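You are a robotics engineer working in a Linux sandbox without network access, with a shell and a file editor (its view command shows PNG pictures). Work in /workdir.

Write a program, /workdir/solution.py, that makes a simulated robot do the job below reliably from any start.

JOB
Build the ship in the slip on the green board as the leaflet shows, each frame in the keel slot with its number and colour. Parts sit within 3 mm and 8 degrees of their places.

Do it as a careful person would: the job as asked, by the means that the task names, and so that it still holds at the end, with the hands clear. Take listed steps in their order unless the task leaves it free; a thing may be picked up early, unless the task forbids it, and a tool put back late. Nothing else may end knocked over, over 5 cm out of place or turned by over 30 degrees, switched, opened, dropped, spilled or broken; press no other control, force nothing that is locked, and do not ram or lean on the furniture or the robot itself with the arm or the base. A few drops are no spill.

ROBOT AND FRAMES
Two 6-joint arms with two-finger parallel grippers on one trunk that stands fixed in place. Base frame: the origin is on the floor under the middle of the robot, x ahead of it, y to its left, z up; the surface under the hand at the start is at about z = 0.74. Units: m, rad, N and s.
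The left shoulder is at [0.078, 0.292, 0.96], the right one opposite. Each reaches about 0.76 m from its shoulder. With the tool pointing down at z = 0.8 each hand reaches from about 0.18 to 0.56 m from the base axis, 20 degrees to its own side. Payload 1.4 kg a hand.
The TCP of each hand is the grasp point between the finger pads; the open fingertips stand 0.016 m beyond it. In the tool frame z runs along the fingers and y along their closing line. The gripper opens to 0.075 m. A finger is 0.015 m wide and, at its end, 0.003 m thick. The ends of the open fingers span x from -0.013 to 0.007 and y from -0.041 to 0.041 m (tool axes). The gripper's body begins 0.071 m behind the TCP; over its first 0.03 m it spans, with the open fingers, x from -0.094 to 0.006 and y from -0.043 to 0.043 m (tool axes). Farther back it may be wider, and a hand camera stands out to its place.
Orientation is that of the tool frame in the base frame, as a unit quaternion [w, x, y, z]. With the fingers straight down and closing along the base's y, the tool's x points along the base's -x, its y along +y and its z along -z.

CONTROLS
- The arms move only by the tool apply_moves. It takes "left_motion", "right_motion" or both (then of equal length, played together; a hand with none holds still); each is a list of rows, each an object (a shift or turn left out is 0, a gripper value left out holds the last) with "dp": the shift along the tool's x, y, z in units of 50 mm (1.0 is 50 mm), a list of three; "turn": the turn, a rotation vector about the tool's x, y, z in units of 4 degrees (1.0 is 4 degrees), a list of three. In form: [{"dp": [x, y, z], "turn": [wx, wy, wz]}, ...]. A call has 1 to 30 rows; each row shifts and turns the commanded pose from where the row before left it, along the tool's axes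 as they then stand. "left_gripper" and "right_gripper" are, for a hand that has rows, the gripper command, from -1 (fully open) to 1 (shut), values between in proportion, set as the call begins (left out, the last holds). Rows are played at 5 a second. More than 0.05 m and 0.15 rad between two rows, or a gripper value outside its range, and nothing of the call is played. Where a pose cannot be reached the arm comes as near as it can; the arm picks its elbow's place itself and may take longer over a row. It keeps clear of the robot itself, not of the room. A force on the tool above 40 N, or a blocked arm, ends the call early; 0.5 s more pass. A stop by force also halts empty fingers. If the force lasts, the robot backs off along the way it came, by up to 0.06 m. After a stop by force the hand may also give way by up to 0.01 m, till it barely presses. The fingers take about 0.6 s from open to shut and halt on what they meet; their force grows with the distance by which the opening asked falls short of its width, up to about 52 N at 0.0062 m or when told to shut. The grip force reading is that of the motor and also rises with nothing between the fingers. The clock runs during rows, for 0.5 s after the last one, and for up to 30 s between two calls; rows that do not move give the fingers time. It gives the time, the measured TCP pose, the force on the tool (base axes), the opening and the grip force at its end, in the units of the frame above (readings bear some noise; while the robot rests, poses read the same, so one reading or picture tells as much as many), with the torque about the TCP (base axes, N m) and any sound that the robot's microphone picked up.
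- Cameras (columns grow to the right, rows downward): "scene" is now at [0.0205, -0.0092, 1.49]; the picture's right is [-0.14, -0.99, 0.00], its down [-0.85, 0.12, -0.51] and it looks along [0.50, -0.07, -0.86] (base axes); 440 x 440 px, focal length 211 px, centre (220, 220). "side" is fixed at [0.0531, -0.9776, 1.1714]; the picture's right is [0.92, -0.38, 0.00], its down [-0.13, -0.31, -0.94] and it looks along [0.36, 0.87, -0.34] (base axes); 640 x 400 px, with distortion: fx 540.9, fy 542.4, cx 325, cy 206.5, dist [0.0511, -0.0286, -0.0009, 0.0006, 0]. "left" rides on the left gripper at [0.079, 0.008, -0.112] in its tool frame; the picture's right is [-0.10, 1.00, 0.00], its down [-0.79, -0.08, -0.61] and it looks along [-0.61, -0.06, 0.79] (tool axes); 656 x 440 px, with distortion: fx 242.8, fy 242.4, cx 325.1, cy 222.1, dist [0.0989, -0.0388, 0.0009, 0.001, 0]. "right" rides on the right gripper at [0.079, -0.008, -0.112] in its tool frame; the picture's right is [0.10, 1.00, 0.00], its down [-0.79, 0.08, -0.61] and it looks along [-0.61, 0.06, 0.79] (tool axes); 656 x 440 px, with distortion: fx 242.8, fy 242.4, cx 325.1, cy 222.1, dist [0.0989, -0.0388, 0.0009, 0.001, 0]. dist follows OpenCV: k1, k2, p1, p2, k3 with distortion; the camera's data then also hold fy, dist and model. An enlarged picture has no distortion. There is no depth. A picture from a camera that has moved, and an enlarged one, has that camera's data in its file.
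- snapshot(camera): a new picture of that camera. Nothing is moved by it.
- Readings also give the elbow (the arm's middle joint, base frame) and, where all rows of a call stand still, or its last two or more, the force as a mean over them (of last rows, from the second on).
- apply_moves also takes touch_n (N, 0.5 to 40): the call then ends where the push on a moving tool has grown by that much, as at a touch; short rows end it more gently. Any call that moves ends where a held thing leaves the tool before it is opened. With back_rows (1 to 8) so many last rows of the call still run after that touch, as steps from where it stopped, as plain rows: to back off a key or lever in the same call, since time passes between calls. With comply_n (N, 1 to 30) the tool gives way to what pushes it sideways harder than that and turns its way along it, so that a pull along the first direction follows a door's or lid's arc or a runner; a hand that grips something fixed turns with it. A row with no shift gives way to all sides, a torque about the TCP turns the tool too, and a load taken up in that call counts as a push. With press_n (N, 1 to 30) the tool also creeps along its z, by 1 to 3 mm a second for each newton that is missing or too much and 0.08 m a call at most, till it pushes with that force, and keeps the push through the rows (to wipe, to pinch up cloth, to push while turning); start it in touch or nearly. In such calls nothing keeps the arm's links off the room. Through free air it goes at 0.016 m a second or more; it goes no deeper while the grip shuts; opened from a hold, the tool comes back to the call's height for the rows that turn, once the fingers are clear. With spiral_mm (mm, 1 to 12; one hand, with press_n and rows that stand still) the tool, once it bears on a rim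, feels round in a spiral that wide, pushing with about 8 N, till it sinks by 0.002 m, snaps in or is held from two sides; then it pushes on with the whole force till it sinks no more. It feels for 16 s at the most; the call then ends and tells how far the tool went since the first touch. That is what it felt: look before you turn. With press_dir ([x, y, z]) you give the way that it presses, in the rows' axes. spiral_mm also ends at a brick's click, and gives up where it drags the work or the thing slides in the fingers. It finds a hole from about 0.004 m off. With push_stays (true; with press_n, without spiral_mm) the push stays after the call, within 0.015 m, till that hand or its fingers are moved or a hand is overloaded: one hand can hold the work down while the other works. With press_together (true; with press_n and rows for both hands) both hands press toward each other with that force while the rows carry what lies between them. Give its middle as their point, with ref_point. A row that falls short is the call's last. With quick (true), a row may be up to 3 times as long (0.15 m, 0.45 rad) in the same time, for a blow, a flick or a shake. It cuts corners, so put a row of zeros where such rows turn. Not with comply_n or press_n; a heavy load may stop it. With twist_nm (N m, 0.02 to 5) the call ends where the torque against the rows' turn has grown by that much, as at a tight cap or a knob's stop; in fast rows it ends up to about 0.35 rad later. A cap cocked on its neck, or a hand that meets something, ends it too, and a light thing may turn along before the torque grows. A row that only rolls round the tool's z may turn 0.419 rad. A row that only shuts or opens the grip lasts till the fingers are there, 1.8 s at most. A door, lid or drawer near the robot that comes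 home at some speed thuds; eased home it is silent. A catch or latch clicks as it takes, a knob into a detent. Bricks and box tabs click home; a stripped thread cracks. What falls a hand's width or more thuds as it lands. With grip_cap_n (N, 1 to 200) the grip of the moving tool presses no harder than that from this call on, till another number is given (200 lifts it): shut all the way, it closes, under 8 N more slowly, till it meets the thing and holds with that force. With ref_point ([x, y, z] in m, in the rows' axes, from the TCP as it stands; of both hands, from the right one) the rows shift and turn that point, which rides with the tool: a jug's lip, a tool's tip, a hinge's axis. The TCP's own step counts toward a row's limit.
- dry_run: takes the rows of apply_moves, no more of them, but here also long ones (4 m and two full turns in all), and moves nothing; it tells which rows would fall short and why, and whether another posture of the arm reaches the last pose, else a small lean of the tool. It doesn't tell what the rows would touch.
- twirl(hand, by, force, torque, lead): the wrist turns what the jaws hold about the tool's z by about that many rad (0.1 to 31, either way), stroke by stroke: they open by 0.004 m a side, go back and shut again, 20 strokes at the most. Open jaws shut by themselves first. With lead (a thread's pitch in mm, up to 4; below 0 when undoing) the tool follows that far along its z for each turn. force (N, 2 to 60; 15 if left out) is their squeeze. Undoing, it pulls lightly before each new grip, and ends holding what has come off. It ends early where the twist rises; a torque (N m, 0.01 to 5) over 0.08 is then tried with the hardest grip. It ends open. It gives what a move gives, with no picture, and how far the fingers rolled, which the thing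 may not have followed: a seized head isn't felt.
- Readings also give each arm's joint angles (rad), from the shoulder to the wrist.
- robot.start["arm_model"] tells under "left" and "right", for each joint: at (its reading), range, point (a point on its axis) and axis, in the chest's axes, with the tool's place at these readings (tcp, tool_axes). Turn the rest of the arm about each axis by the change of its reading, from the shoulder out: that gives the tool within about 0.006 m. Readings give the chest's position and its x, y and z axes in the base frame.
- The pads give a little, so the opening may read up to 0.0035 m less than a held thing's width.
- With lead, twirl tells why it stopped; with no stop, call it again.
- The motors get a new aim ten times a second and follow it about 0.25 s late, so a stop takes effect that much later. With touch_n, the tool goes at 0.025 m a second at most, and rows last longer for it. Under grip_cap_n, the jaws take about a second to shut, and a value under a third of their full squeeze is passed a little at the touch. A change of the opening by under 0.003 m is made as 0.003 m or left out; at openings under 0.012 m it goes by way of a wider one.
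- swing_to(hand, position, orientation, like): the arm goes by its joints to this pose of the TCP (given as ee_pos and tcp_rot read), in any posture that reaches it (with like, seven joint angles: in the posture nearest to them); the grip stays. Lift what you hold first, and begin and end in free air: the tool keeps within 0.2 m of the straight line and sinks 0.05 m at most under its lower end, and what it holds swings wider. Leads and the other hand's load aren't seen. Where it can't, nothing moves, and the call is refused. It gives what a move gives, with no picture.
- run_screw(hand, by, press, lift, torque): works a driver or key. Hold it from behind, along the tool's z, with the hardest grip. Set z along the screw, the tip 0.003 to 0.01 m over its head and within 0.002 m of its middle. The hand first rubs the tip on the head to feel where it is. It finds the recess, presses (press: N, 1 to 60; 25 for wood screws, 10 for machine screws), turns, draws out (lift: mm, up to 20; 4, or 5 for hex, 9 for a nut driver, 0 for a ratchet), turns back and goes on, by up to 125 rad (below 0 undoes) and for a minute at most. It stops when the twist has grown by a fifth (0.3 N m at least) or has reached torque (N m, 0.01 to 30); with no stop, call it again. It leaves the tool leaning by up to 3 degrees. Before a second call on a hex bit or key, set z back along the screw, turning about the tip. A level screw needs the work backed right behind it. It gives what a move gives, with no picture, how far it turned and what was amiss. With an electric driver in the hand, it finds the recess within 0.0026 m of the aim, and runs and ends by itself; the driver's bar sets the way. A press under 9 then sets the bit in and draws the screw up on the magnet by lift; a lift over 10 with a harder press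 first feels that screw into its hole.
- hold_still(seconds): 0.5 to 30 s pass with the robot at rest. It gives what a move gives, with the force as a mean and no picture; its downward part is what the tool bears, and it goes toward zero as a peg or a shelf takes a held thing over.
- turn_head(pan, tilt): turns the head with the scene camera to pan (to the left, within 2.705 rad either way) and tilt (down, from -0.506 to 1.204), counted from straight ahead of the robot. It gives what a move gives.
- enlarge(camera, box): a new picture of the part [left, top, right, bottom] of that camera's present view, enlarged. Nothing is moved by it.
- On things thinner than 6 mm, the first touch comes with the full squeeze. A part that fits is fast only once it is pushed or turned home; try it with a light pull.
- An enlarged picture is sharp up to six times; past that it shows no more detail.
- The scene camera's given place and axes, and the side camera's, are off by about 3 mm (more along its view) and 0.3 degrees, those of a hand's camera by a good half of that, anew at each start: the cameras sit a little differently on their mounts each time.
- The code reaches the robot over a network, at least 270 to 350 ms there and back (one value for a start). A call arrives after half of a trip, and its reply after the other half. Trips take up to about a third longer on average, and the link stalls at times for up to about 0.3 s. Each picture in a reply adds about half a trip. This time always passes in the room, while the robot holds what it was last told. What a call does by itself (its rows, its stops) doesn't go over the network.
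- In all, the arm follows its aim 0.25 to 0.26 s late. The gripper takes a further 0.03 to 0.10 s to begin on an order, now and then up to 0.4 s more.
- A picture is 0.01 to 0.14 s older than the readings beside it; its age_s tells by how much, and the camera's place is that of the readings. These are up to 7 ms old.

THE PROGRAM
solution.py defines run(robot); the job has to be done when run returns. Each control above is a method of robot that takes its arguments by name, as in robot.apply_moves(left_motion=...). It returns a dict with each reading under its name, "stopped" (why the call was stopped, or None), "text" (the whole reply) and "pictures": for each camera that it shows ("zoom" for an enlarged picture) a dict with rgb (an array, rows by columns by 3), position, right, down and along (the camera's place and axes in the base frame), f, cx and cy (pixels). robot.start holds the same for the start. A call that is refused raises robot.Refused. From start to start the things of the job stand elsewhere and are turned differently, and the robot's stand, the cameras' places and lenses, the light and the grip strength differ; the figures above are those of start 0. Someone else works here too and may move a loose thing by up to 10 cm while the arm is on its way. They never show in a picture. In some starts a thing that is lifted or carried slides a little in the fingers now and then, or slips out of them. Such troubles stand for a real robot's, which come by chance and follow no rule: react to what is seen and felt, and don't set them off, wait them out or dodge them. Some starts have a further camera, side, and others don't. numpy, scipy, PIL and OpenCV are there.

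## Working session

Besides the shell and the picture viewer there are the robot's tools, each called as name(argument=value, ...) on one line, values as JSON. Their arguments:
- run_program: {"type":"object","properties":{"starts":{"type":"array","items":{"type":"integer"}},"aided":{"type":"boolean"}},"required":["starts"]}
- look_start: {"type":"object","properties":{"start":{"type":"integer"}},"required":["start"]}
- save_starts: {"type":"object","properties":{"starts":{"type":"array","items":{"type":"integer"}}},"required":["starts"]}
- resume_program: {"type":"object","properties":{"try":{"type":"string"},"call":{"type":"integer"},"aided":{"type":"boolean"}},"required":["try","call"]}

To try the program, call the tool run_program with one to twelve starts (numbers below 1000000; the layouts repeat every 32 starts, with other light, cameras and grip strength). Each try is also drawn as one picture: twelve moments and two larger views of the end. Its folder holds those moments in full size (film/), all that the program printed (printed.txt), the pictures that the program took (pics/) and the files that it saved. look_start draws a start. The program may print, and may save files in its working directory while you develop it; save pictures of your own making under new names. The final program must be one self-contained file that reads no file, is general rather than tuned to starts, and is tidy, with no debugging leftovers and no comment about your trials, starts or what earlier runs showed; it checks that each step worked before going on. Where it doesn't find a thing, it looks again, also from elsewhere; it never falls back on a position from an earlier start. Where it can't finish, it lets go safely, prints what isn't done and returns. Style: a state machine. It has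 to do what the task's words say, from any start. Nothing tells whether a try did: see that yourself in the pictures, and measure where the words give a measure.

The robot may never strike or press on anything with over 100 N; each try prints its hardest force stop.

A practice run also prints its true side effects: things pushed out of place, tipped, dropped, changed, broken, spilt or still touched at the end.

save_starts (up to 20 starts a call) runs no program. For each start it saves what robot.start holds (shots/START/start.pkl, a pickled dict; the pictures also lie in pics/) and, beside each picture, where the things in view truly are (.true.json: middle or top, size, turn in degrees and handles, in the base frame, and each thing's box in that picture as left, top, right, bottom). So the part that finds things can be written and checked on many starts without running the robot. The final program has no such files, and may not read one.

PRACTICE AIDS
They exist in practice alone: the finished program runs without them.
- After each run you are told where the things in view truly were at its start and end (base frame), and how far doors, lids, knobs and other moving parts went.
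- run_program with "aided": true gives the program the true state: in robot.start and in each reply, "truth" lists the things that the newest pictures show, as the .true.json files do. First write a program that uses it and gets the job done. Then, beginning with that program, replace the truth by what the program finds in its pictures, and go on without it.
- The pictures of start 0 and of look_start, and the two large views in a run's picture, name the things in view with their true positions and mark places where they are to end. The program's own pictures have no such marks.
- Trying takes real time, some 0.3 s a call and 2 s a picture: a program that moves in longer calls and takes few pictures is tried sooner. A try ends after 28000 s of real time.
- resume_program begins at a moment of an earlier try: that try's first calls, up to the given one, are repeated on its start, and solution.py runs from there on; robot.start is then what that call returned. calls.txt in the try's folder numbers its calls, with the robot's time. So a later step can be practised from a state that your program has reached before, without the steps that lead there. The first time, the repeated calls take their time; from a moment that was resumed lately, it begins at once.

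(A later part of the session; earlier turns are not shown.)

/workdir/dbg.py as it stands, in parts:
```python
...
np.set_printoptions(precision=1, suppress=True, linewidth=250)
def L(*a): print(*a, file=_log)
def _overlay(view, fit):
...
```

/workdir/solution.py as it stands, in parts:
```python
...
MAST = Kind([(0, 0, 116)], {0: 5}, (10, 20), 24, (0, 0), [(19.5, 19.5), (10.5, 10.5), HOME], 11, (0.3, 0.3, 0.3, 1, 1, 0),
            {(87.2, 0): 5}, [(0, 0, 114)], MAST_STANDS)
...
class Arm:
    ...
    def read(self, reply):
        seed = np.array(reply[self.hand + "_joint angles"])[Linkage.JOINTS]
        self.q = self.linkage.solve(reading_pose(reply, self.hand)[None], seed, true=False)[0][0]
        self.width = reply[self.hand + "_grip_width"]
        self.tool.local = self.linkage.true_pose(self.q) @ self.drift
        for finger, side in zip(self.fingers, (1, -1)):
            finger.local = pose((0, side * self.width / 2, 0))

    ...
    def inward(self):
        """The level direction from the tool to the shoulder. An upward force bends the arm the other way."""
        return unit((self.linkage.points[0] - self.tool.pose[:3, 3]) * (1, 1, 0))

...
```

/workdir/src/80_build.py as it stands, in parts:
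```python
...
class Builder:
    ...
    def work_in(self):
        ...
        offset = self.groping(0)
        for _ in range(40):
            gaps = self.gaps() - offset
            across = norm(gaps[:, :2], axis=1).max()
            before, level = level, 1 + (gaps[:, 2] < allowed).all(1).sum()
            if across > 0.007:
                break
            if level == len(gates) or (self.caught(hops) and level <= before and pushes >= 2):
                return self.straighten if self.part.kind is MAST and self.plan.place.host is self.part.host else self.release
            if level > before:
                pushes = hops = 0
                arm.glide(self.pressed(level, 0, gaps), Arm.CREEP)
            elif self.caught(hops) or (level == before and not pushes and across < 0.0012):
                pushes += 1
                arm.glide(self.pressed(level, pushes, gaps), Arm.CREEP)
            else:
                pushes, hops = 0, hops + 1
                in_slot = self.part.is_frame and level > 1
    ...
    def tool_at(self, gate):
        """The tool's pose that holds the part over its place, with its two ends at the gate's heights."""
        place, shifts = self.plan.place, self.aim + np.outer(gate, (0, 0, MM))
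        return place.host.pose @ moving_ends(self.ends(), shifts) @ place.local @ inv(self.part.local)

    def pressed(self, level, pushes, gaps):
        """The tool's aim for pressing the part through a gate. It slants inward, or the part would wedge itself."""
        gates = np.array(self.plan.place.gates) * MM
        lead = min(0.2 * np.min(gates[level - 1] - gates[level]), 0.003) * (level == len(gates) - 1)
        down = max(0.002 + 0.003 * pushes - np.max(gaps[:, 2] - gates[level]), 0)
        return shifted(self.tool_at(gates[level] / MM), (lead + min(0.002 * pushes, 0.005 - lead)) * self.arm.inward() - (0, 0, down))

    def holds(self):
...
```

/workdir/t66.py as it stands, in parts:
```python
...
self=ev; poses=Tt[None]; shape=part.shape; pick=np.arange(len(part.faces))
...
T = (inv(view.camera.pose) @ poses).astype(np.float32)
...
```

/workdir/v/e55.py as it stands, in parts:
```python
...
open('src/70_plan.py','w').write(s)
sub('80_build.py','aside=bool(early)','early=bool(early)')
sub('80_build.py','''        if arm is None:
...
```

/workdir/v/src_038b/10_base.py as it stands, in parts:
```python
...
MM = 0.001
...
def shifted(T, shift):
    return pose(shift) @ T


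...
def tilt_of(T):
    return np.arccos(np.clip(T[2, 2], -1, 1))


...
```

```bash
cd /workdir && cat src/10_base.py src/40_vision.py src/60_find.py
```

```text
import copy
import itertools
from collections import namedtuple

import cv2
import numpy as np
from numpy.linalg import inv, norm
from scipy.spatial.transform import Rotation

MM = 0.001
DEG = np.pi / 180
HANDS = ("left", "right")
RNG = np.random.default_rng(0)


class Trouble(Exception):
    """A step that did not work out and may be tried again."""


# ----------------------------------------------------------------------------- geometry
# Poses are 4 x 4 matrices. Most of these helpers also take stacks of their arguments.

def skew(v):
    return np.cross(np.eye(3), np.asarray(v, float)[..., None, :])


def rot(vector):
    k, angle = skew(vector), norm(vector, axis=-1)[..., None, None]
    return np.eye(3) + np.sinc(angle / np.pi) * k + 0.5 * np.sinc(angle / (2 * np.pi)) ** 2 * k @ k


def rot_vector(matrix):
    return Rotation.from_matrix(matrix).as_rotvec()


def pose(place=(0, 0, 0), turn=np.eye(3)):
    out = np.zeros(np.broadcast_shapes(np.shape(place)[:-1], turn.shape[:-2]) + (4, 4))
    out[..., :3, :3], out[..., :3, 3], out[..., 3, 3] = turn, place, 1
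    return out


def flat_pose(x, y, z, yaw=0.0):
    return pose((x, y, z), rot((0, 0, yaw)))


def apply(T, points):
    shift = T[:3, 3] if T.ndim == 2 else T[..., None, :3, 3]
    return np.asarray(points) @ np.swapaxes(T[..., :3, :3], -1, -2) + shift


def shifted(T, shift):
    return pose(shift) @ T


def raised(T, height):
    return shifted(T, np.multiply.outer(height, (0, 0, 1)))


def turned_about(point, vector):
    return pose(point, rot(vector)) @ pose(-np.asarray(point))


def moving_ends(ends, shifts):
    """The motion that shifts two points by about so much each."""
    span = ends[..., 1, :] - ends[..., 0, :]
    turn = np.cross(span, shifts[1] - shifts[0]) / (np.sum(span ** 2, -1, keepdims=True) + 1e-9)
    return shifted(turned_about(ends[..., 0, :], turn), shifts[0])


def twist_pose(twist):
    return pose(twist[..., :3], rot(twist[..., 3:]))


def pose_twist(T):
    return np.concatenate([T[..., :3, 3], rot_vector(T[..., :3, :3])], -1)


def pose_gap(A, B):
    """Distance and angle between two poses."""
    twist = pose_twist(inv(A) @ B)
    return norm(twist[..., :3], axis=-1), norm(twist[..., 3:], axis=-1)


def blend(A, B, shares):
    return A @ twist_pose(np.multiply.outer(shares, pose_twist(inv(A) @ B)))


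def square_up(matrix):
    u, _, vt = np.linalg.svd(matrix)
    return u @ vt


def unit(v):
    return v / (norm(v, axis=-1, keepdims=True) + 1e-12)


def yaw_of(T):
    return np.arctan2(T[1, 0], T[0, 0])


def tilt_of(T):
    return np.arccos(np.clip(T[2, 2], -1, 1))


def tool_turn(yaw, lean):
    """Tool axes for fingers that point down, lean forward by `lean`, and are then turned by `yaw`."""
    return rot((0, 0, yaw)) @ rot((0, -lean, 0)) @ np.diag([-1.0, 1.0, -1.0])


def thinned(points, spacing):
    return points[np.unique(np.rint(points / spacing), axis=0, return_index=True)[1]]


# ----------------------------------------------------------------------------- seeing
# The models are drawn as a camera would see them, and their poses are changed until the drawn
# edges and grid lines lie on those of the pictures.

TINT_SPREAD = np.array([0.5, 0.2, 0.22], np.float32)    # how far a surface may stray from its colour
TINT_STEP = np.array([0.2, 0.09, 0.11], np.float32)     # a step in colour that makes a fair edge


def tint(rgb):
    """Log brightness and two log colour ratios."""
    r, g, b = np.moveaxis(np.log(np.maximum(rgb, 0) + np.float32(10)), -1, 0)
    return np.stack([0.4 * r + 0.45 * g + 0.15 * b, r - g, b - g], -1)


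def shade(up):
    """Share of a surface's colour that shows, by the upward part of its normal."""
    return np.array([0.56, 0.56, 0.5]) + np.where(up > 0, 0.46, 0.12)[:, None] * up[:, None]


def camera_pose(picture):
    axes = np.array([picture["right"], picture["down"], picture["along"]]).T
    return pose(picture["position"], square_up(axes))


class View:
    """An undistorted picture and the camera node that took it."""

    def __init__(self, picture, camera):
        self.camera = camera
        self.f, self.centre = picture["f"], np.array([picture["cx"], picture["cy"]]) - 0.5
        self.rgb = cv2.GaussianBlur(np.asarray(picture["rgb"], np.float32), (0, 0), 0.6)
        self.height, self.width = self.rgb.shape[:2]
        self.gain = None
        self.extras = []                    # bodies that only this view shows

    def keep(self, extras):
        """Makes the view hold good after its camera and these bodies have moved on."""
        self.camera, self.extras = Node(self.camera.pose), [Body(body.shape, body.pose) for body in extras]
        return self

    def pixels(self, seen):
        return self.f * seen[..., :2] / np.maximum(seen[..., 2:], 1e-3) + self.centre

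    def project(self, points):
        return self.pixels(apply(inv(self.camera.pose), points))

    def around(self, points, margin):
        """The piece of the view that shows the points, with a margin in pixels."""
        uv, size = self.project(points), np.array([self.width, self.height])
        low = np.clip(uv.min(0) - margin, 0, size - 8).astype(int)
        high = np.clip(uv.max(0) + margin, low + 8, size).astype(int)
        piece = copy.copy(self)
        piece.rgb, piece.centre = self.rgb[low[1]:high[1], low[0]:high[0]], self.centre - low
        piece.width, piece.height = high - low
        return piece

    def inside(self, uv, margin=0):
        return ((uv >= margin) & (uv <= np.array([self.width, self.height]) - 1 - margin)).all(-1)

    def sample(self, uv, image=None):
        return cv2.remap(self.rgb if image is None else image, uv.astype(np.float32), None, cv2.INTER_LINEAR,
                         borderMode=cv2.BORDER_REPLICATE)


def zoomed(robot, name, camera, points, least):
    """A view from a camera, enlarged to the piece that holds the points, but to no less than a share of the whole."""
    lens = robot.start["pictures"][name]
    size = np.array(lens["rgb"].shape[1::-1])
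    low, high = np.zeros(2), size
    if points is not None:
        seen = apply(inv(camera.pose), points)
        uv = lens["f"] * seen[:, :2] / np.maximum(seen[:, 2:], 0.02) + (lens["cx"], lens["cy"])
        low, high = np.clip(uv.min(0) - 40 * least, 0, size), np.clip(uv.max(0) + 40 * least, 0, size)
    half = size * np.clip(np.max((high - low) / size), least, 1) / 2
    middle = np.clip((low + high) / 2, half, size - half)
    box = np.rint(np.r_[middle - half, middle + half]).astype(int).tolist()
    return View(robot.enlarge(camera=name, box=box)["pictures"]["zoom"], camera)


def cut_near(loop, near=0.02):
    out = []
    for a, b in zip(loop, np.roll(loop, -1, 0)):
        if a[2] >= near:
            out.append(a)
        if (a[2] >= near) != (b[2] >= near):
            out.append(a + (b - a) * (near - a[2]) / (b[2] - a[2]))
    return np.array(out).reshape(-1, 3)


class Drawing:
    """Bodies as a view should show them: per pixel the face, and per face its colour and body."""

    def __init__(self, view, bodies):
        self.view = view
        self.nearness = np.zeros((view.height, view.width), np.float32)
        self.face = np.zeros((view.height, view.width), np.int32)
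        colours, owners = [np.zeros((1, 3))], [[-1]]
        to_camera, count = inv(view.camera.pose), 1
        for index, body in enumerate(bodies + view.extras):
            T, shape = body.pose, body.shape
            self.paint(shape, to_camera @ T, count)
            colours.append(shape.colours * shade(shape.normals @ T[2, :3]))
            owners.append([index] * len(shape.normals))
            count += len(shape.normals)
        self.colours, self.owners = np.vstack(colours).astype(np.float32), np.concatenate(owners)
        if view.gain is None:
            view.gain = self.exposure()

    def paint(self, shape, T, offset):
        view, first = self.view, shape.first[:-1]
        seen, normals = apply(T, shape.points), shape.normals @ T[:3, :3].T
        plane = np.sum(seen[first] * normals, 1)
        uv = view.pixels(seen)
        near, far = np.minimum.reduceat(seen[:, 2], first), np.maximum.reduceat(seen[:, 2], first)
        low, high = np.minimum.reduceat(uv, first), np.maximum.reduceat(uv, first)
        size = np.array([view.width, view.height])
        shown = (plane < -1e-6) & (far > 0.02) & (((high >= 0) & (low < size)).all(1) | (near < 0.02))
        for k in np.flatnonzero(shown):
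            span = slice(shape.first[k], shape.first[k + 1])
            if near[k] < 0.02:
                loops = [view.pixels(cut_near(loop)) for loop in np.split(seen[span], shape.cuts[k])]
                loops = [loop for loop in loops if len(loop)]
                low[k], high[k] = np.vstack(loops).min(0), np.vstack(loops).max(0)
            else:
                loops = np.split(uv[span], shape.cuts[k]) if len(shape.cuts[k]) else [uv[span]]
            x0, y0 = max(int(low[k, 0]), 0), max(int(low[k, 1]), 0)
            x1, y1 = min(int(high[k, 0]) + 2, view.width), min(int(high[k, 1]) + 2, view.height)
            if x1 <= x0 or y1 <= y0:
                continue
            mask = np.zeros((y1 - y0, x1 - x0), np.uint8)
            cv2.fillPoly(mask, [np.rint((loop - (x0, y0)) * 8).astype(np.int32) for loop in loops], 1, shift=3)
            a, b, c = (normals[k] / plane[k]).tolist()
            xs = (np.arange(x0, x1, dtype=np.float32) - float(view.centre[0])) * (a / view.f)
            ys = (np.arange(y0, y1, dtype=np.float32) - float(view.centre[1])) * (b / view.f) + c
            nearness = np.clip(xs + ys[:, None], float(1 / far[k]), float(1 / max(near[k], 0.02)))
            front = (nearness > self.nearness[y0:y1, x0:x1]) & mask.view(bool)
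            np.copyto(self.nearness[y0:y1, x0:x1], nearness, where=front)
            np.copyto(self.face[y0:y1, x0:x1], offset + k, where=front)

    def exposure(self):
        """Per colour, how much brighter the picture is than the drawing."""
        drawn, seen = self.colours[self.face[::4, ::4]].reshape(-1, 3), self.view.rgb[::4, ::4].reshape(-1, 3)
        alike = (drawn.sum(1) > 200) & (np.abs(tint(drawn) - tint(seen)) < (0.9, 0.3, 0.35)).all(1)
        if alike.sum() < 200:
            return np.ones(3, np.float32)
        return np.median((seen[alike] + 5) / (drawn[alike] + 5), 0).astype(np.float32)

    def at(self, uv):
        x, y = np.clip(np.rint(uv).astype(int), 0, (self.view.width - 1, self.view.height - 1)).T
        return self.face[y, x], 1 / np.maximum(self.nearness[y, x], 1e-3)


def points_along(view, T, starts, ends, spacing):
    """Points spread over the segments, `spacing` pixels apart: segment, own place, pixel, direction, depth."""
    a, b = apply(T, starts), apply(T, ends)
    length = norm(b - a, axis=1)
    depth = np.maximum(np.minimum(a[:, 2], b[:, 2]), 0.1)
    counts = np.floor(length * view.f / depth / 2 + RNG.random(len(a))).astype(int)
    which = np.repeat(np.arange(len(a)), counts)
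    share = ((np.arange(len(which)) - np.repeat(np.cumsum(counts) - counts, counts) + 0.5) / counts[which])[:, None]
    own = starts[which] + share * (ends - starts)[which]
    seen = apply(T, own)
    uv = view.pixels(seen)
    step = view.pixels(seen + ((b - a)[which] / counts[which, None])) - uv
    run = np.floor(np.cumsum(np.minimum(norm(step, axis=1), spacing)) / spacing)
    keep = (np.diff(run, prepend=0) > 0) & (seen[:, 2] > 0.03) & view.inside(uv, 4)
    return which[keep], own[keep], uv[keep], unit(step[keep]), seen[keep, 2]


class Marks:
    """Points on one body's edges or grid lines, with the places across them where the picture has the like."""
    CHOICES = 4

    def __init__(self, drawing, index, body, reach, printed):
        view, shape = drawing.view, body.shape
        self.view, self.body, self.printed = view, body, printed
        T = inv(view.camera.pose) @ body.pose
        if printed:
            which, own, uv, along, depth = points_along(view, T, shape.lines[:, 0], shape.lines[:, 1], 22)
        else:
            edges = shape.edges
            sight = inv(T)[:3, 3] - edges[:, :3]
            front_a, front_b = np.sum(sight * edges[:, 6:9], 1) > 0, np.sum(sight * edges[:, 9:12], 1) > 0
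            edges = edges[np.where(edges[:, 12] > 0, front_a != front_b, front_a | front_b)]
            spacing = np.clip(norm(shape.high - shape.low) * view.f / max(T[2, 3], 0.1) / 40, 3, 9)
            which, own, uv, along, depth = points_along(view, T, edges[:, :3], edges[:, 3:6], spacing)
        across = np.c_[-along[:, 1], along[:, 0]]
        faces, depths = (np.stack(sides, 1) for sides in zip(drawing.at(uv - 2 * across), drawing.at(uv + 2 * across)))
        mine, known = drawing.owners[faces] == index, drawing.colours[faces].any(2)
        known &= ~(mine & shape.shiny)
        tints = tint(drawing.colours[faces])
        if printed:
            keep = mine.all(1) & (view.f * 0.02 / depth > 12)
        else:
            bulge = 0.007 * mine * edges[which, 12:]    # a round body stands out in front of its outline
            clear = (depths + bulge).min(1) > depth * (1 - 5 / view.f) - 0.0005
            keep = clear & mine.any(1) & (norm((tints[:, 1] - tints[:, 0]) / TINT_STEP, axis=1) > 0.9)
        self.own, self.uv, self.across, self.depth = own[keep], uv[keep], across[keep], depth[keep]
        if len(self.own):
            steps = int(np.clip(reach * view.f / np.median(self.depth), 2.5, 60)) + 4
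            self.search(along[keep], tints[keep], known[keep], steps)

    def search(self, along, tints, known, steps):
        """Finds the best few places for each mark, given the tints on its two sides, as far as they are known."""
        view = self.view
        offsets = np.arange(-steps, steps + 1)
        line = self.uv[:, None] + offsets[None, :, None] * self.across[:, None]
        slides = (-4, -2, 0, 2, 4) if self.printed else (-1.5, 0, 1.5)
        profile = sum(view.sample(line + slide * along[:, None]) for slide in slides) / (len(slides) * view.gain)
        colour = tint(profile)
        if self.printed:
            sides, light = np.stack([colour[:, :-6], colour[:, 6:]], 2), colour[..., 0]
            response = (light[:, 2:-4] + 2 * light[:, 3:-3] + light[:, 4:-2]) / 4 - sides[..., 0].mean(2)
            strength = np.clip((light[:, 3:-3] - sides[..., 0].max(2) - 0.02) / 0.08, 0, 1)
        else:
            sides = np.stack([colour[:, 1:-5], colour[:, 5:-1]], 2)
            response = norm(profile[:, 4:-2] - profile[:, 2:-4], axis=2)
            expected, change = (tints[:, 1:] - tints[:, :1]) / TINT_STEP, (colour[:, 4:-2] - colour[:, 2:-4]) / TINT_STEP
            step = np.where(known.all(1)[:, None], np.sum(change * unit(expected), 2), 0.7 * norm(change, axis=2))
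            strength = np.clip((step - 0.15) / (0.35 * np.minimum(norm(expected, axis=2), 4)), 0, 1)
        stray = (sides - tints[:, None]) / TINT_SPREAD * known[:, None, :, None]
        stray[..., 0] *= np.where(stray[..., 0] < 0, 0.7, 1)            # shadows are common
        strength = strength / (1 + (np.sum(stray ** 2, (2, 3)) / 5) ** 2)
        left, middle, right = response[:, :-2], response[:, 1:-1], response[:, 2:]
        strength = strength[:, 1:-1] * ((middle > left) & (middle >= right)) * view.inside(line[:, 4:-4], 2)
        place = offsets[4:-4] + 0.5 * (left - right) / np.minimum(left - 2 * middle + right, -1e-6)
        best = np.argsort(-strength, axis=1)[:, :self.CHOICES]
        self.strength = np.take_along_axis(strength, best, 1)
        self.offset = np.where(self.strength > 0, np.take_along_axis(place, best, 1), 0)

    def slope(self, node):
        """How the marks move across themselves, in pixels, for a twist of the node in its own axes."""
        sign = int(self.body.rides_on(node)) - int(self.view.camera.rides_on(node))
        if sign == 0:
            return np.zeros((len(self.own), 6))
        ray = (self.uv - self.view.centre) / self.view.f
        push = np.c_[self.across, -np.sum(self.across * ray, 1)] * (self.view.f / self.depth)[:, None]
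        to_node = inv(node.pose)
        push = push @ (to_node @ self.view.camera.pose)[:3, :3].T
        return sign * np.c_[push, np.cross(apply(to_node @ self.body.pose, self.own), push)]

    def misses(self):
        return self.offset - np.sum((self.view.project(apply(self.body.pose, self.own)) - self.uv) * self.across, 1)[:, None]

    def agreement(self):
        """For each mark, how well the picture bears it out, beyond what chance does for a shiny body; 1 at best."""
        width, chance = np.maximum(1.0, 0.0003 * self.view.f / self.depth)[:, None], 0.35 * self.body.shape.shiny
        best = np.max(np.minimum(2 * self.strength, 1) * np.exp(-0.5 * (self.misses() / width) ** 2), 1)
        return (best - chance) / (1 - chance)


def leeway(shift, turn, pivot=(0, 0, 0), axes=np.eye(3)):
    """The twists by which a node may well be off: shifts along `axes` and turns about them through `pivot`."""
    shift, turn = axes * np.broadcast_to(shift, 3), axes * np.broadcast_to(turn, 3)
    return np.block([[shift, skew(pivot) @ turn], [np.zeros((3, 3)), turn]])


class Fit:
    """Moves the nodes in `free` (node: leeway) until the bodies in `watched` match the views."""

    def __init__(self, views, bodies, watched, free, reaches, starts=24):
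        self.free = free
        self.base = {node: node.local for node in free}
        self.spans = dict(zip(free, np.split(np.arange(sum(b.shape[1] for b in free.values())),
                                             np.cumsum([b.shape[1] for b in free.values()]))))
        self.x = np.zeros(sum(len(span) for span in self.spans.values()))
        self.spread = np.eye(len(self.x))
        for stage, reach in enumerate(reaches):
            self.marks = []
            for view in views:
                drawing = Drawing(view, bodies)
                for body in watched:
                    for printed in (False, True)[:1 + bool(len(body.shape.lines))]:
                        marks = Marks(drawing, bodies.index(body), body, reach, printed)
                        if len(marks.own):
                            self.marks.append(marks)
            if self.marks and free:
                self.solve(reach, starts if stage == 0 else 1)

    def solve(self, reach, starts):
        marks = self.marks
        slope = np.vstack([np.hstack([m.slope(node) @ basis for node, basis in self.free.items()]) for m in marks])
        offset = np.vstack([m.offset for m in marks]) + (slope @ self.x)[:, None]
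        strength = np.vstack([m.strength for m in marks])
        per_metre = np.concatenate([m.view.f / m.depth for m in marks])
        fine = np.hypot(0.5, 0.00012 * per_metre)
        x = self.x + RNG.standard_normal((starts, len(self.x))) * (np.arange(starts) > 0)[:, None]
        widest = reach / (4 if starts > 1 else 2.5)
        for blur in np.r_[np.geomspace(widest, 0.0001, 10), 0, 0, 0]:
            width = np.hypot(fine, blur * per_metre)
            miss = offset - (x @ slope.T)[:, :, None]
            like = strength * np.exp(-0.5 * (miss / width[:, None]) ** 2)
            share = like / (like.sum(2, keepdims=True) + 0.1)
            weight = 0.25 / width ** 2
            normal = np.einsum("sn,ni,nj->sij", share.sum(2) * weight, slope, slope, optimize=True) + np.eye(x.shape[1])
            x = np.linalg.solve(normal, ((np.sum(share * offset, 2) * weight) @ slope)[..., None])[..., 0]
        best = np.argmax(0.25 * np.log(like.sum(2) + 0.1).sum(1) - 0.5 * np.sum(x * x, 1))
        self.x, self.spread = x[best], inv(normal[best])
        for node, basis in self.free.items():
            node.local = self.base[node] @ twist_pose(basis @ self.x[self.spans[node]])

    def undo(self):
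        for node, local in self.base.items():
            node.local = local

    def covariance(self, node):
        span = self.spans[node]
        return self.free[node] @ self.spread[np.ix_(span, span)] @ self.free[node].T

    def support(self, bodies=None, views=None):
        """The share of the marks that the pictures bear out, and how many marks there are."""
        values = [m.agreement() for m in self.marks if m.body in (bodies or [m.body]) and m.view in (views or [m.view])]
        values = np.concatenate(values) if values else np.zeros(0)
        return values.sum() / (len(values) + 3), len(values)


def match_colours(view, bodies, tool, basis):
    """Moves a tool that may be far off, within its leeway, until its camera sees the drawn colours."""
    drawing = Drawing(view, bodies)
    uv = RNG.random((2500, 2)) * (view.width - 1, view.height - 1)
    face, depth = drawing.at(uv)
    fixed = np.array([not body.rides_on(tool) for body in bodies] + [False])
    keep = fixed[drawing.owners[face]]
    points = (np.c_[(uv - view.centre) / view.f, np.ones(len(uv))] * depth[:, None])[keep]
    expected = tint(drawing.colours[face[keep]])
    free = (fixed[drawing.owners[drawing.face]] | (drawing.face == 0)).astype(np.float32)
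    seen = tint(cv2.GaussianBlur(view.rgb, (0, 0), 1.5) / view.gain)
    mount, middle, spread = view.camera.local, np.zeros(6), np.eye(6)
    for count in (1200, 500, 400, 300, 300, 300, 300):
        tries = RNG.multivariate_normal(middle, spread, count)
        uv = view.pixels(apply(inv(twist_pose(tries @ basis.T) @ mount) @ mount, points))
        weight = view.inside(uv) * view.sample(uv, free)
        stray = np.sum(((view.sample(uv, seen) - expected) / TINT_SPREAD) ** 2, 2)
        score = np.sum(weight / (1 + stray / 3), 1) / (weight.sum(1) + 20) - 0.0005 * np.sum(tries ** 2, 1)
        best = tries[np.argsort(-score)[:30]]
        middle, spread = best.mean(0), 1.5 * np.cov(best.T)
    tool.local = tool.local @ twist_pose(basis @ middle)


# ----------------------------------------------------------------------------- finding

BOARD_LEVEL = 0.745
DOUBTFUL, SURE = 0.7, 1.2                               # merits of a find


def guess_board(view):
    """The pose of the green board to about a centimetre, and how well the picture fits it."""
    cell = 0.005
    grid = np.stack(np.meshgrid(np.arange(-0.1, 1, cell), np.arange(-1, 1, cell), [BOARD_LEVEL], indexing="ij"), -1)[:, :, 0]
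    uv = view.project(grid)
    colour = tint(view.sample(uv))
    green = (colour[..., 1] < -0.2) & (colour[..., 2] < 0.02)
    wood = (colour[..., 1] > 0.05) & (colour[..., 2] < -0.15)
    evidence = (view.inside(uv) * (green - 0.5 * wood)).astype(np.float32)
    x, y = np.ogrid[-0.235:0.2351:cell, -0.46:0.4601:cell]
    on_board = (x > BOARD_X[0] * MM) & (x < BOARD_X[1] * MM) & (np.abs(y) < BOARD_Y[1] * MM)
    pattern = np.where(on_board, 1, -1.0 * (x < BOARD_X[1] * MM + 0.03)).astype(np.float32) / on_board.sum()
    score = cv2.filter2D(evidence, -1, pattern, borderType=cv2.BORDER_CONSTANT)
    return pose(grid[np.unravel_index(np.argmax(score), score.shape)]), score.max()


def joined(tiles):
    """One picture out of enlarged pictures that a camera took from one place."""
    f = tiles[0]["f"]
    lows = np.array([(-tile["cx"], -tile["cy"]) for tile in tiles]) * [[f / tile["f"]] for tile in tiles]
    sizes = np.array([tile["rgb"].shape[1::-1] for tile in tiles]) * [[f / tile["f"]] for tile in tiles]
    origin = lows.min(0)
    size = np.rint((lows + sizes).max(0) - origin).astype(int)
    rgb = np.zeros((size[1], size[0], 3), np.uint8)
    for tile, low in zip(tiles, lows):
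        scale = f / tile["f"]
        warp = np.c_[scale * np.eye(2), low - origin + (scale - 1) / 2]
        cv2.warpAffine(tile["rgb"], warp, size.tolist(), rgb, cv2.INTER_LINEAR, cv2.BORDER_TRANSPARENT)
    return dict(tiles[0], rgb=rgb, cx=-origin[0], cy=-origin[1])


def density(stray, spread):
    spread = np.array(spread, np.float32)
    return np.exp(-0.5 * np.sum((stray / spread) ** 2, -1)) / (15.7 * spread.prod())


class Evidence:
    """Tells where a part's colours would explain a view better than the known bodies do."""
    ODD = 0.03                                           # density of colours that nothing explains

    def __init__(self, view, bodies):
        drawing = Drawing(view, bodies)
        seen = tint(cv2.GaussianBlur(view.rgb, (0, 0), 1.0) / view.gain)
        colours = np.where(drawing.colours.any(1, keepdims=True), drawing.colours, np.float32(BENCH))
        stray, owners = seen - tint(colours)[drawing.face], drawing.owners[drawing.face]
        for index in np.flatnonzero(np.bincount(owners[owners >= 0]) > owners.size / 20):
            stray[owners == index] -= np.median(stray[::3, ::3][owners[::3, ::3] == index], 0)
        shadow = np.array([0.3, 0, 0], np.float32)
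        usual = 0.7 * density(stray, (0.15, 0.06, 0.07)) + 0.3 * density(stray + shadow, (0.35, 0.1, 0.12))
        self.view = view
        self.table = np.dstack([seen, np.log(usual + self.ODD), drawing.nearness]).reshape(-1, 5)

    def look_up(self, uv):
        view = self.view
        cell = np.clip(np.rint(uv).astype(int), 0, (view.width - 1, view.height - 1))
        return self.table[cell[..., 1] * view.width + cell[..., 0]]

    def gains(self, uv, colours):
        row = self.look_up(uv)
        gain = np.log(density(row[..., :3] - colours, (0.33, 0.11, 0.14)) + self.ODD) - row[..., 3]
        return np.clip(gain / 3, -1, 1) * self.view.inside(uv)

    def unhidden(self, seen):
        """Which of some points in the camera's axes lie in the view with no known body before them."""
        uv = self.view.pixels(seen)
        return self.view.inside(uv) & (self.look_up(uv)[..., 4] * (seen[..., 2] - 0.003) < 1)

    def shows(self, part):
        return self.unhidden(apply(inv(self.view.camera.pose) @ part.pose, part.surface)).mean() > 0.25

    def score(self, part, poses, count):
        """For each pose, the share of the part that is seen, less what is belied or runs on beyond it."""
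        shape, view, pick = part.shape, self.view, RNG.permutation(len(part.faces))[:count]
        normals = shape.normals[part.faces[pick]]
        colours = tint(shape.colours[part.faces[pick]] * shade(normals @ poses[0, 2, :3])).astype(np.float32)
        T = (inv(view.camera.pose) @ poses).astype(np.float32)
        seen, middle = apply(T, part.surface[pick].astype(np.float32)), apply(T, shape.middle[None])
        facing = np.maximum(-unit(middle) @ T[:, :3, :3] @ normals.T, 0)[:, 0]
        gains = self.gains(view.pixels(seen), colours) * self.unhidden(seen)
        angles = np.arange(12) * np.pi / 6
        ring = 0.55 * norm(shape.high - shape.low) * np.c_[np.cos(angles), np.sin(angles), np.zeros(12)]
        beyond = np.maximum(self.gains(view.pixels(middle + ring), colours.mean(0)), 0).mean(1)
        return np.sum(facing * gains, 1) / (facing.sum(1) + 1e-6) - 0.7 * beyond

    def likely_poses(self, part, lay, turns, middle, half):
        """The best few poses, apart from each other, that `lay` makes of places and yaws in a rectangle on the board."""
        size = part.size
        tries = int(np.prod(half) / min(size, 0.1) ** 2 * 4000 / np.clip(turns, 0.1 / size, 16)) + 200
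        places = np.c_[middle + half * RNG.uniform(-1, 1, (tries, 2)), RNG.uniform(-np.pi, np.pi, tries)]
        lots = np.array_split(places, 1 + tries // 4000)
        places = places[np.argsort(-np.concatenate([self.score(part, lay(lot, 80), 60) for lot in lots]))[:80]]
        for wobble in (1, 0.6, 0.3):
            shifts = RNG.normal(0, wobble * np.array([size / 20, size / 20, min(0.015 / size, 0.4)]), (12, 80, 3))
            shifts[0] = 0
            scores = self.score(part, lay((places + shifts).reshape(-1, 3), 400), 300).reshape(12, 80)
            places, scores = (places + shifts)[scores.argmax(0), np.arange(80)], scores.max(0)
        best = []
        for index in np.argsort(-scores):
            gaps = places[best] - places[index]
            if ((norm(gaps[:, :2], axis=1) > size / 4) | ((np.cos(gaps[:, 2] * turns) < 0.8) & (turns <= 4))).all():
                best.append(index)
        return lay(places[best[:5]], 2000)


def over_edge(places):
    """How far points in the board's axes lie outside the board."""
    low, high = np.array([BOARD_X, BOARD_Y]).T * MM
    return np.maximum(low - places[..., :2], places[..., :2] - high).max(-1)


def standing(places):
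    """Upright poses in the board's axes for rows of x, y and yaw."""
    heights = -BOARD_THICK * MM * np.clip(over_edge(places) / 0.01, 0, 1)
    return pose(np.c_[places[:, :2], heights], rot(places[:, 2:] * (0, 0, 1)))
```

```bash
cd /workdir && grep -n "#\|\"\"\"" src/20_shape.py; sed -n 1,148p src/30_kit.py | grep -n "#\|\"\"\""; python3 - <<'EOF'
import re,ast
s=open('/workdir/solution.py').read()
t=ast.parse(s)
names=set()
for n in ast.walk(t):
    if isinstance(n,(ast.FunctionDef,ast.ClassDef)): names.add(n.name)
    if isinstance(n,ast.Name) and isinstance(n.ctx,ast.Store): names.add(n.id)
    if isinstance(n,ast.Attribute) and isinstance(n.ctx,ast.Store): names.add(n.attr)
    if isinstance(n,ast.alias): names.add(n.asname or n.name)
print([n for n in names if len(re.findall(r'\b'+re.escape(n)+r'\b',s))<2])
print(max(len(l) for l in s.split('\n')), sum(len(l)>125 for l in s.split('\n')))
print(re.findall(r'.*(?:open\(|pickle|truth|imwrite|environ).*',s))
EOF
```

```text
2:# ----------------------------------------------------------------------------- shapes
5:    """A coloured polygon model, given in mm, with the edges that a picture can show."""
8:        self.shiny = shiny                  # it mirrors what is around it, so its colours tell little
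19:        """A blunt edge between faces of one colour shows only where it is the outline."""
24:        """An outline with holes, in the other two axes, drawn out along `axis`."""
53:        """A body through a row of convex rings that have equally many corners."""
69:        """An upright round body; the (radius, height) profile runs outward, up, and inward."""
106:        """Points spread evenly over the faces, and the face of each."""
120:        """Points on the edges and faces, for telling whether the shape would touch something."""
126:    """A pose in the base frame, or one that rides on a parent node."""
148:        self.shape = self.hull = shape      # the hull is what the arms keep clear of
1:# ----------------------------------------------------------------------------- the kit
2:# Sizes are in mm. Every part has the axes that it has in the finished ship: x across it,
3:# y towards the stern, z up. The board's origin lies on its top, under the middle of the slip.
35:    dot = 860 / 1024                                    # the grid is printed on a raster this fine
43:    """The bench's top, with a patch of no known colour where the leaflet stands."""
109:    """Rings for a lofted block, from rows of its half width, half length and height."""
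144:    """A finger in the tool's axes, with the hand shut; it lies on the `side` (1 or -1) of the closing line."""
['tilt_of']
134 4
[]
```

```bash
cd /workdir && python3 - <<'EOF'
import sys; sys.path.insert(0,'.'); from ed import *
sub('10_base.py','''def tilt_of(T):
    return np.arccos(np.clip(T[2, 2], -1, 1))


''','')
s=open('dbg.py').read()
s=s.replace("def L(*a):","def tilt_of(T): return np.arccos(np.clip(T[2, 2], -1, 1))\ndef L(*a):",1); open('dbg.py','w').write(s)
sub('80_build.py','''                return self.straighten if self.part.kind is MAST and self.plan.place.host is self.part.host else self.release
''','''                stepped = self.part.kind is MAST and self.plan.place.host is self.part.host
                return self.straighten if stepped else self.release
''')
sub('80_build.py','''        return shifted(self.tool_at(gates[level] / MM), (lead + min(0.002 * pushes, 0.005 - lead)) * self.arm.inward() - (0, 0, down))
''','''        slant = min(lead + 0.002 * pushes, 0.005)
        return shifted(self.tool_at(gates[level] / MM), slant * self.arm.inward() - (0, 0, down))
''')
EOF
./build.sh; awk 'length>123 {print FILENAME": "FNR": "$0}' src/*.py; rm -rf v/src_039; cp -r src v/src_039; cp solution.py v/solution_039.py
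```

```text
2254 solution.py
src/40_vision.py: 243:         return self.offset - np.sum((self.view.project(apply(self.body.pose, self.own)) - self.uv) * self.across, 1)[:, None]
src/60_find.py: 10:     grid = np.stack(np.meshgrid(np.arange(-0.1, 1, cell), np.arange(-1, 1, cell), [BOARD_LEVEL], indexing="ij"), -1)[:, :, 0]
src/65_bench.py: 142:         pieces = [evidence.view.around(apply(T, part.shape.corners), 40).keep(evidence.view.extras) for evidence in evidences]
src/65_bench.py: 150:         credible = support > (0.42 if score > 0.1 else 0.7) and all(norm(part.middle - twin.middle) > 0.008 for twin in twins)
src/80_build.py: 410:             fit = Fit(own + views[1:], bench.bodies() + arm.fingers, watched, {arm.tool: doubt, **free, **subjects}, reaches, 40)
src/80_build.py: 440:             if part.kind is HOUSE:          # seen from its end, it would fit nearly as well farther along the line of sight
```

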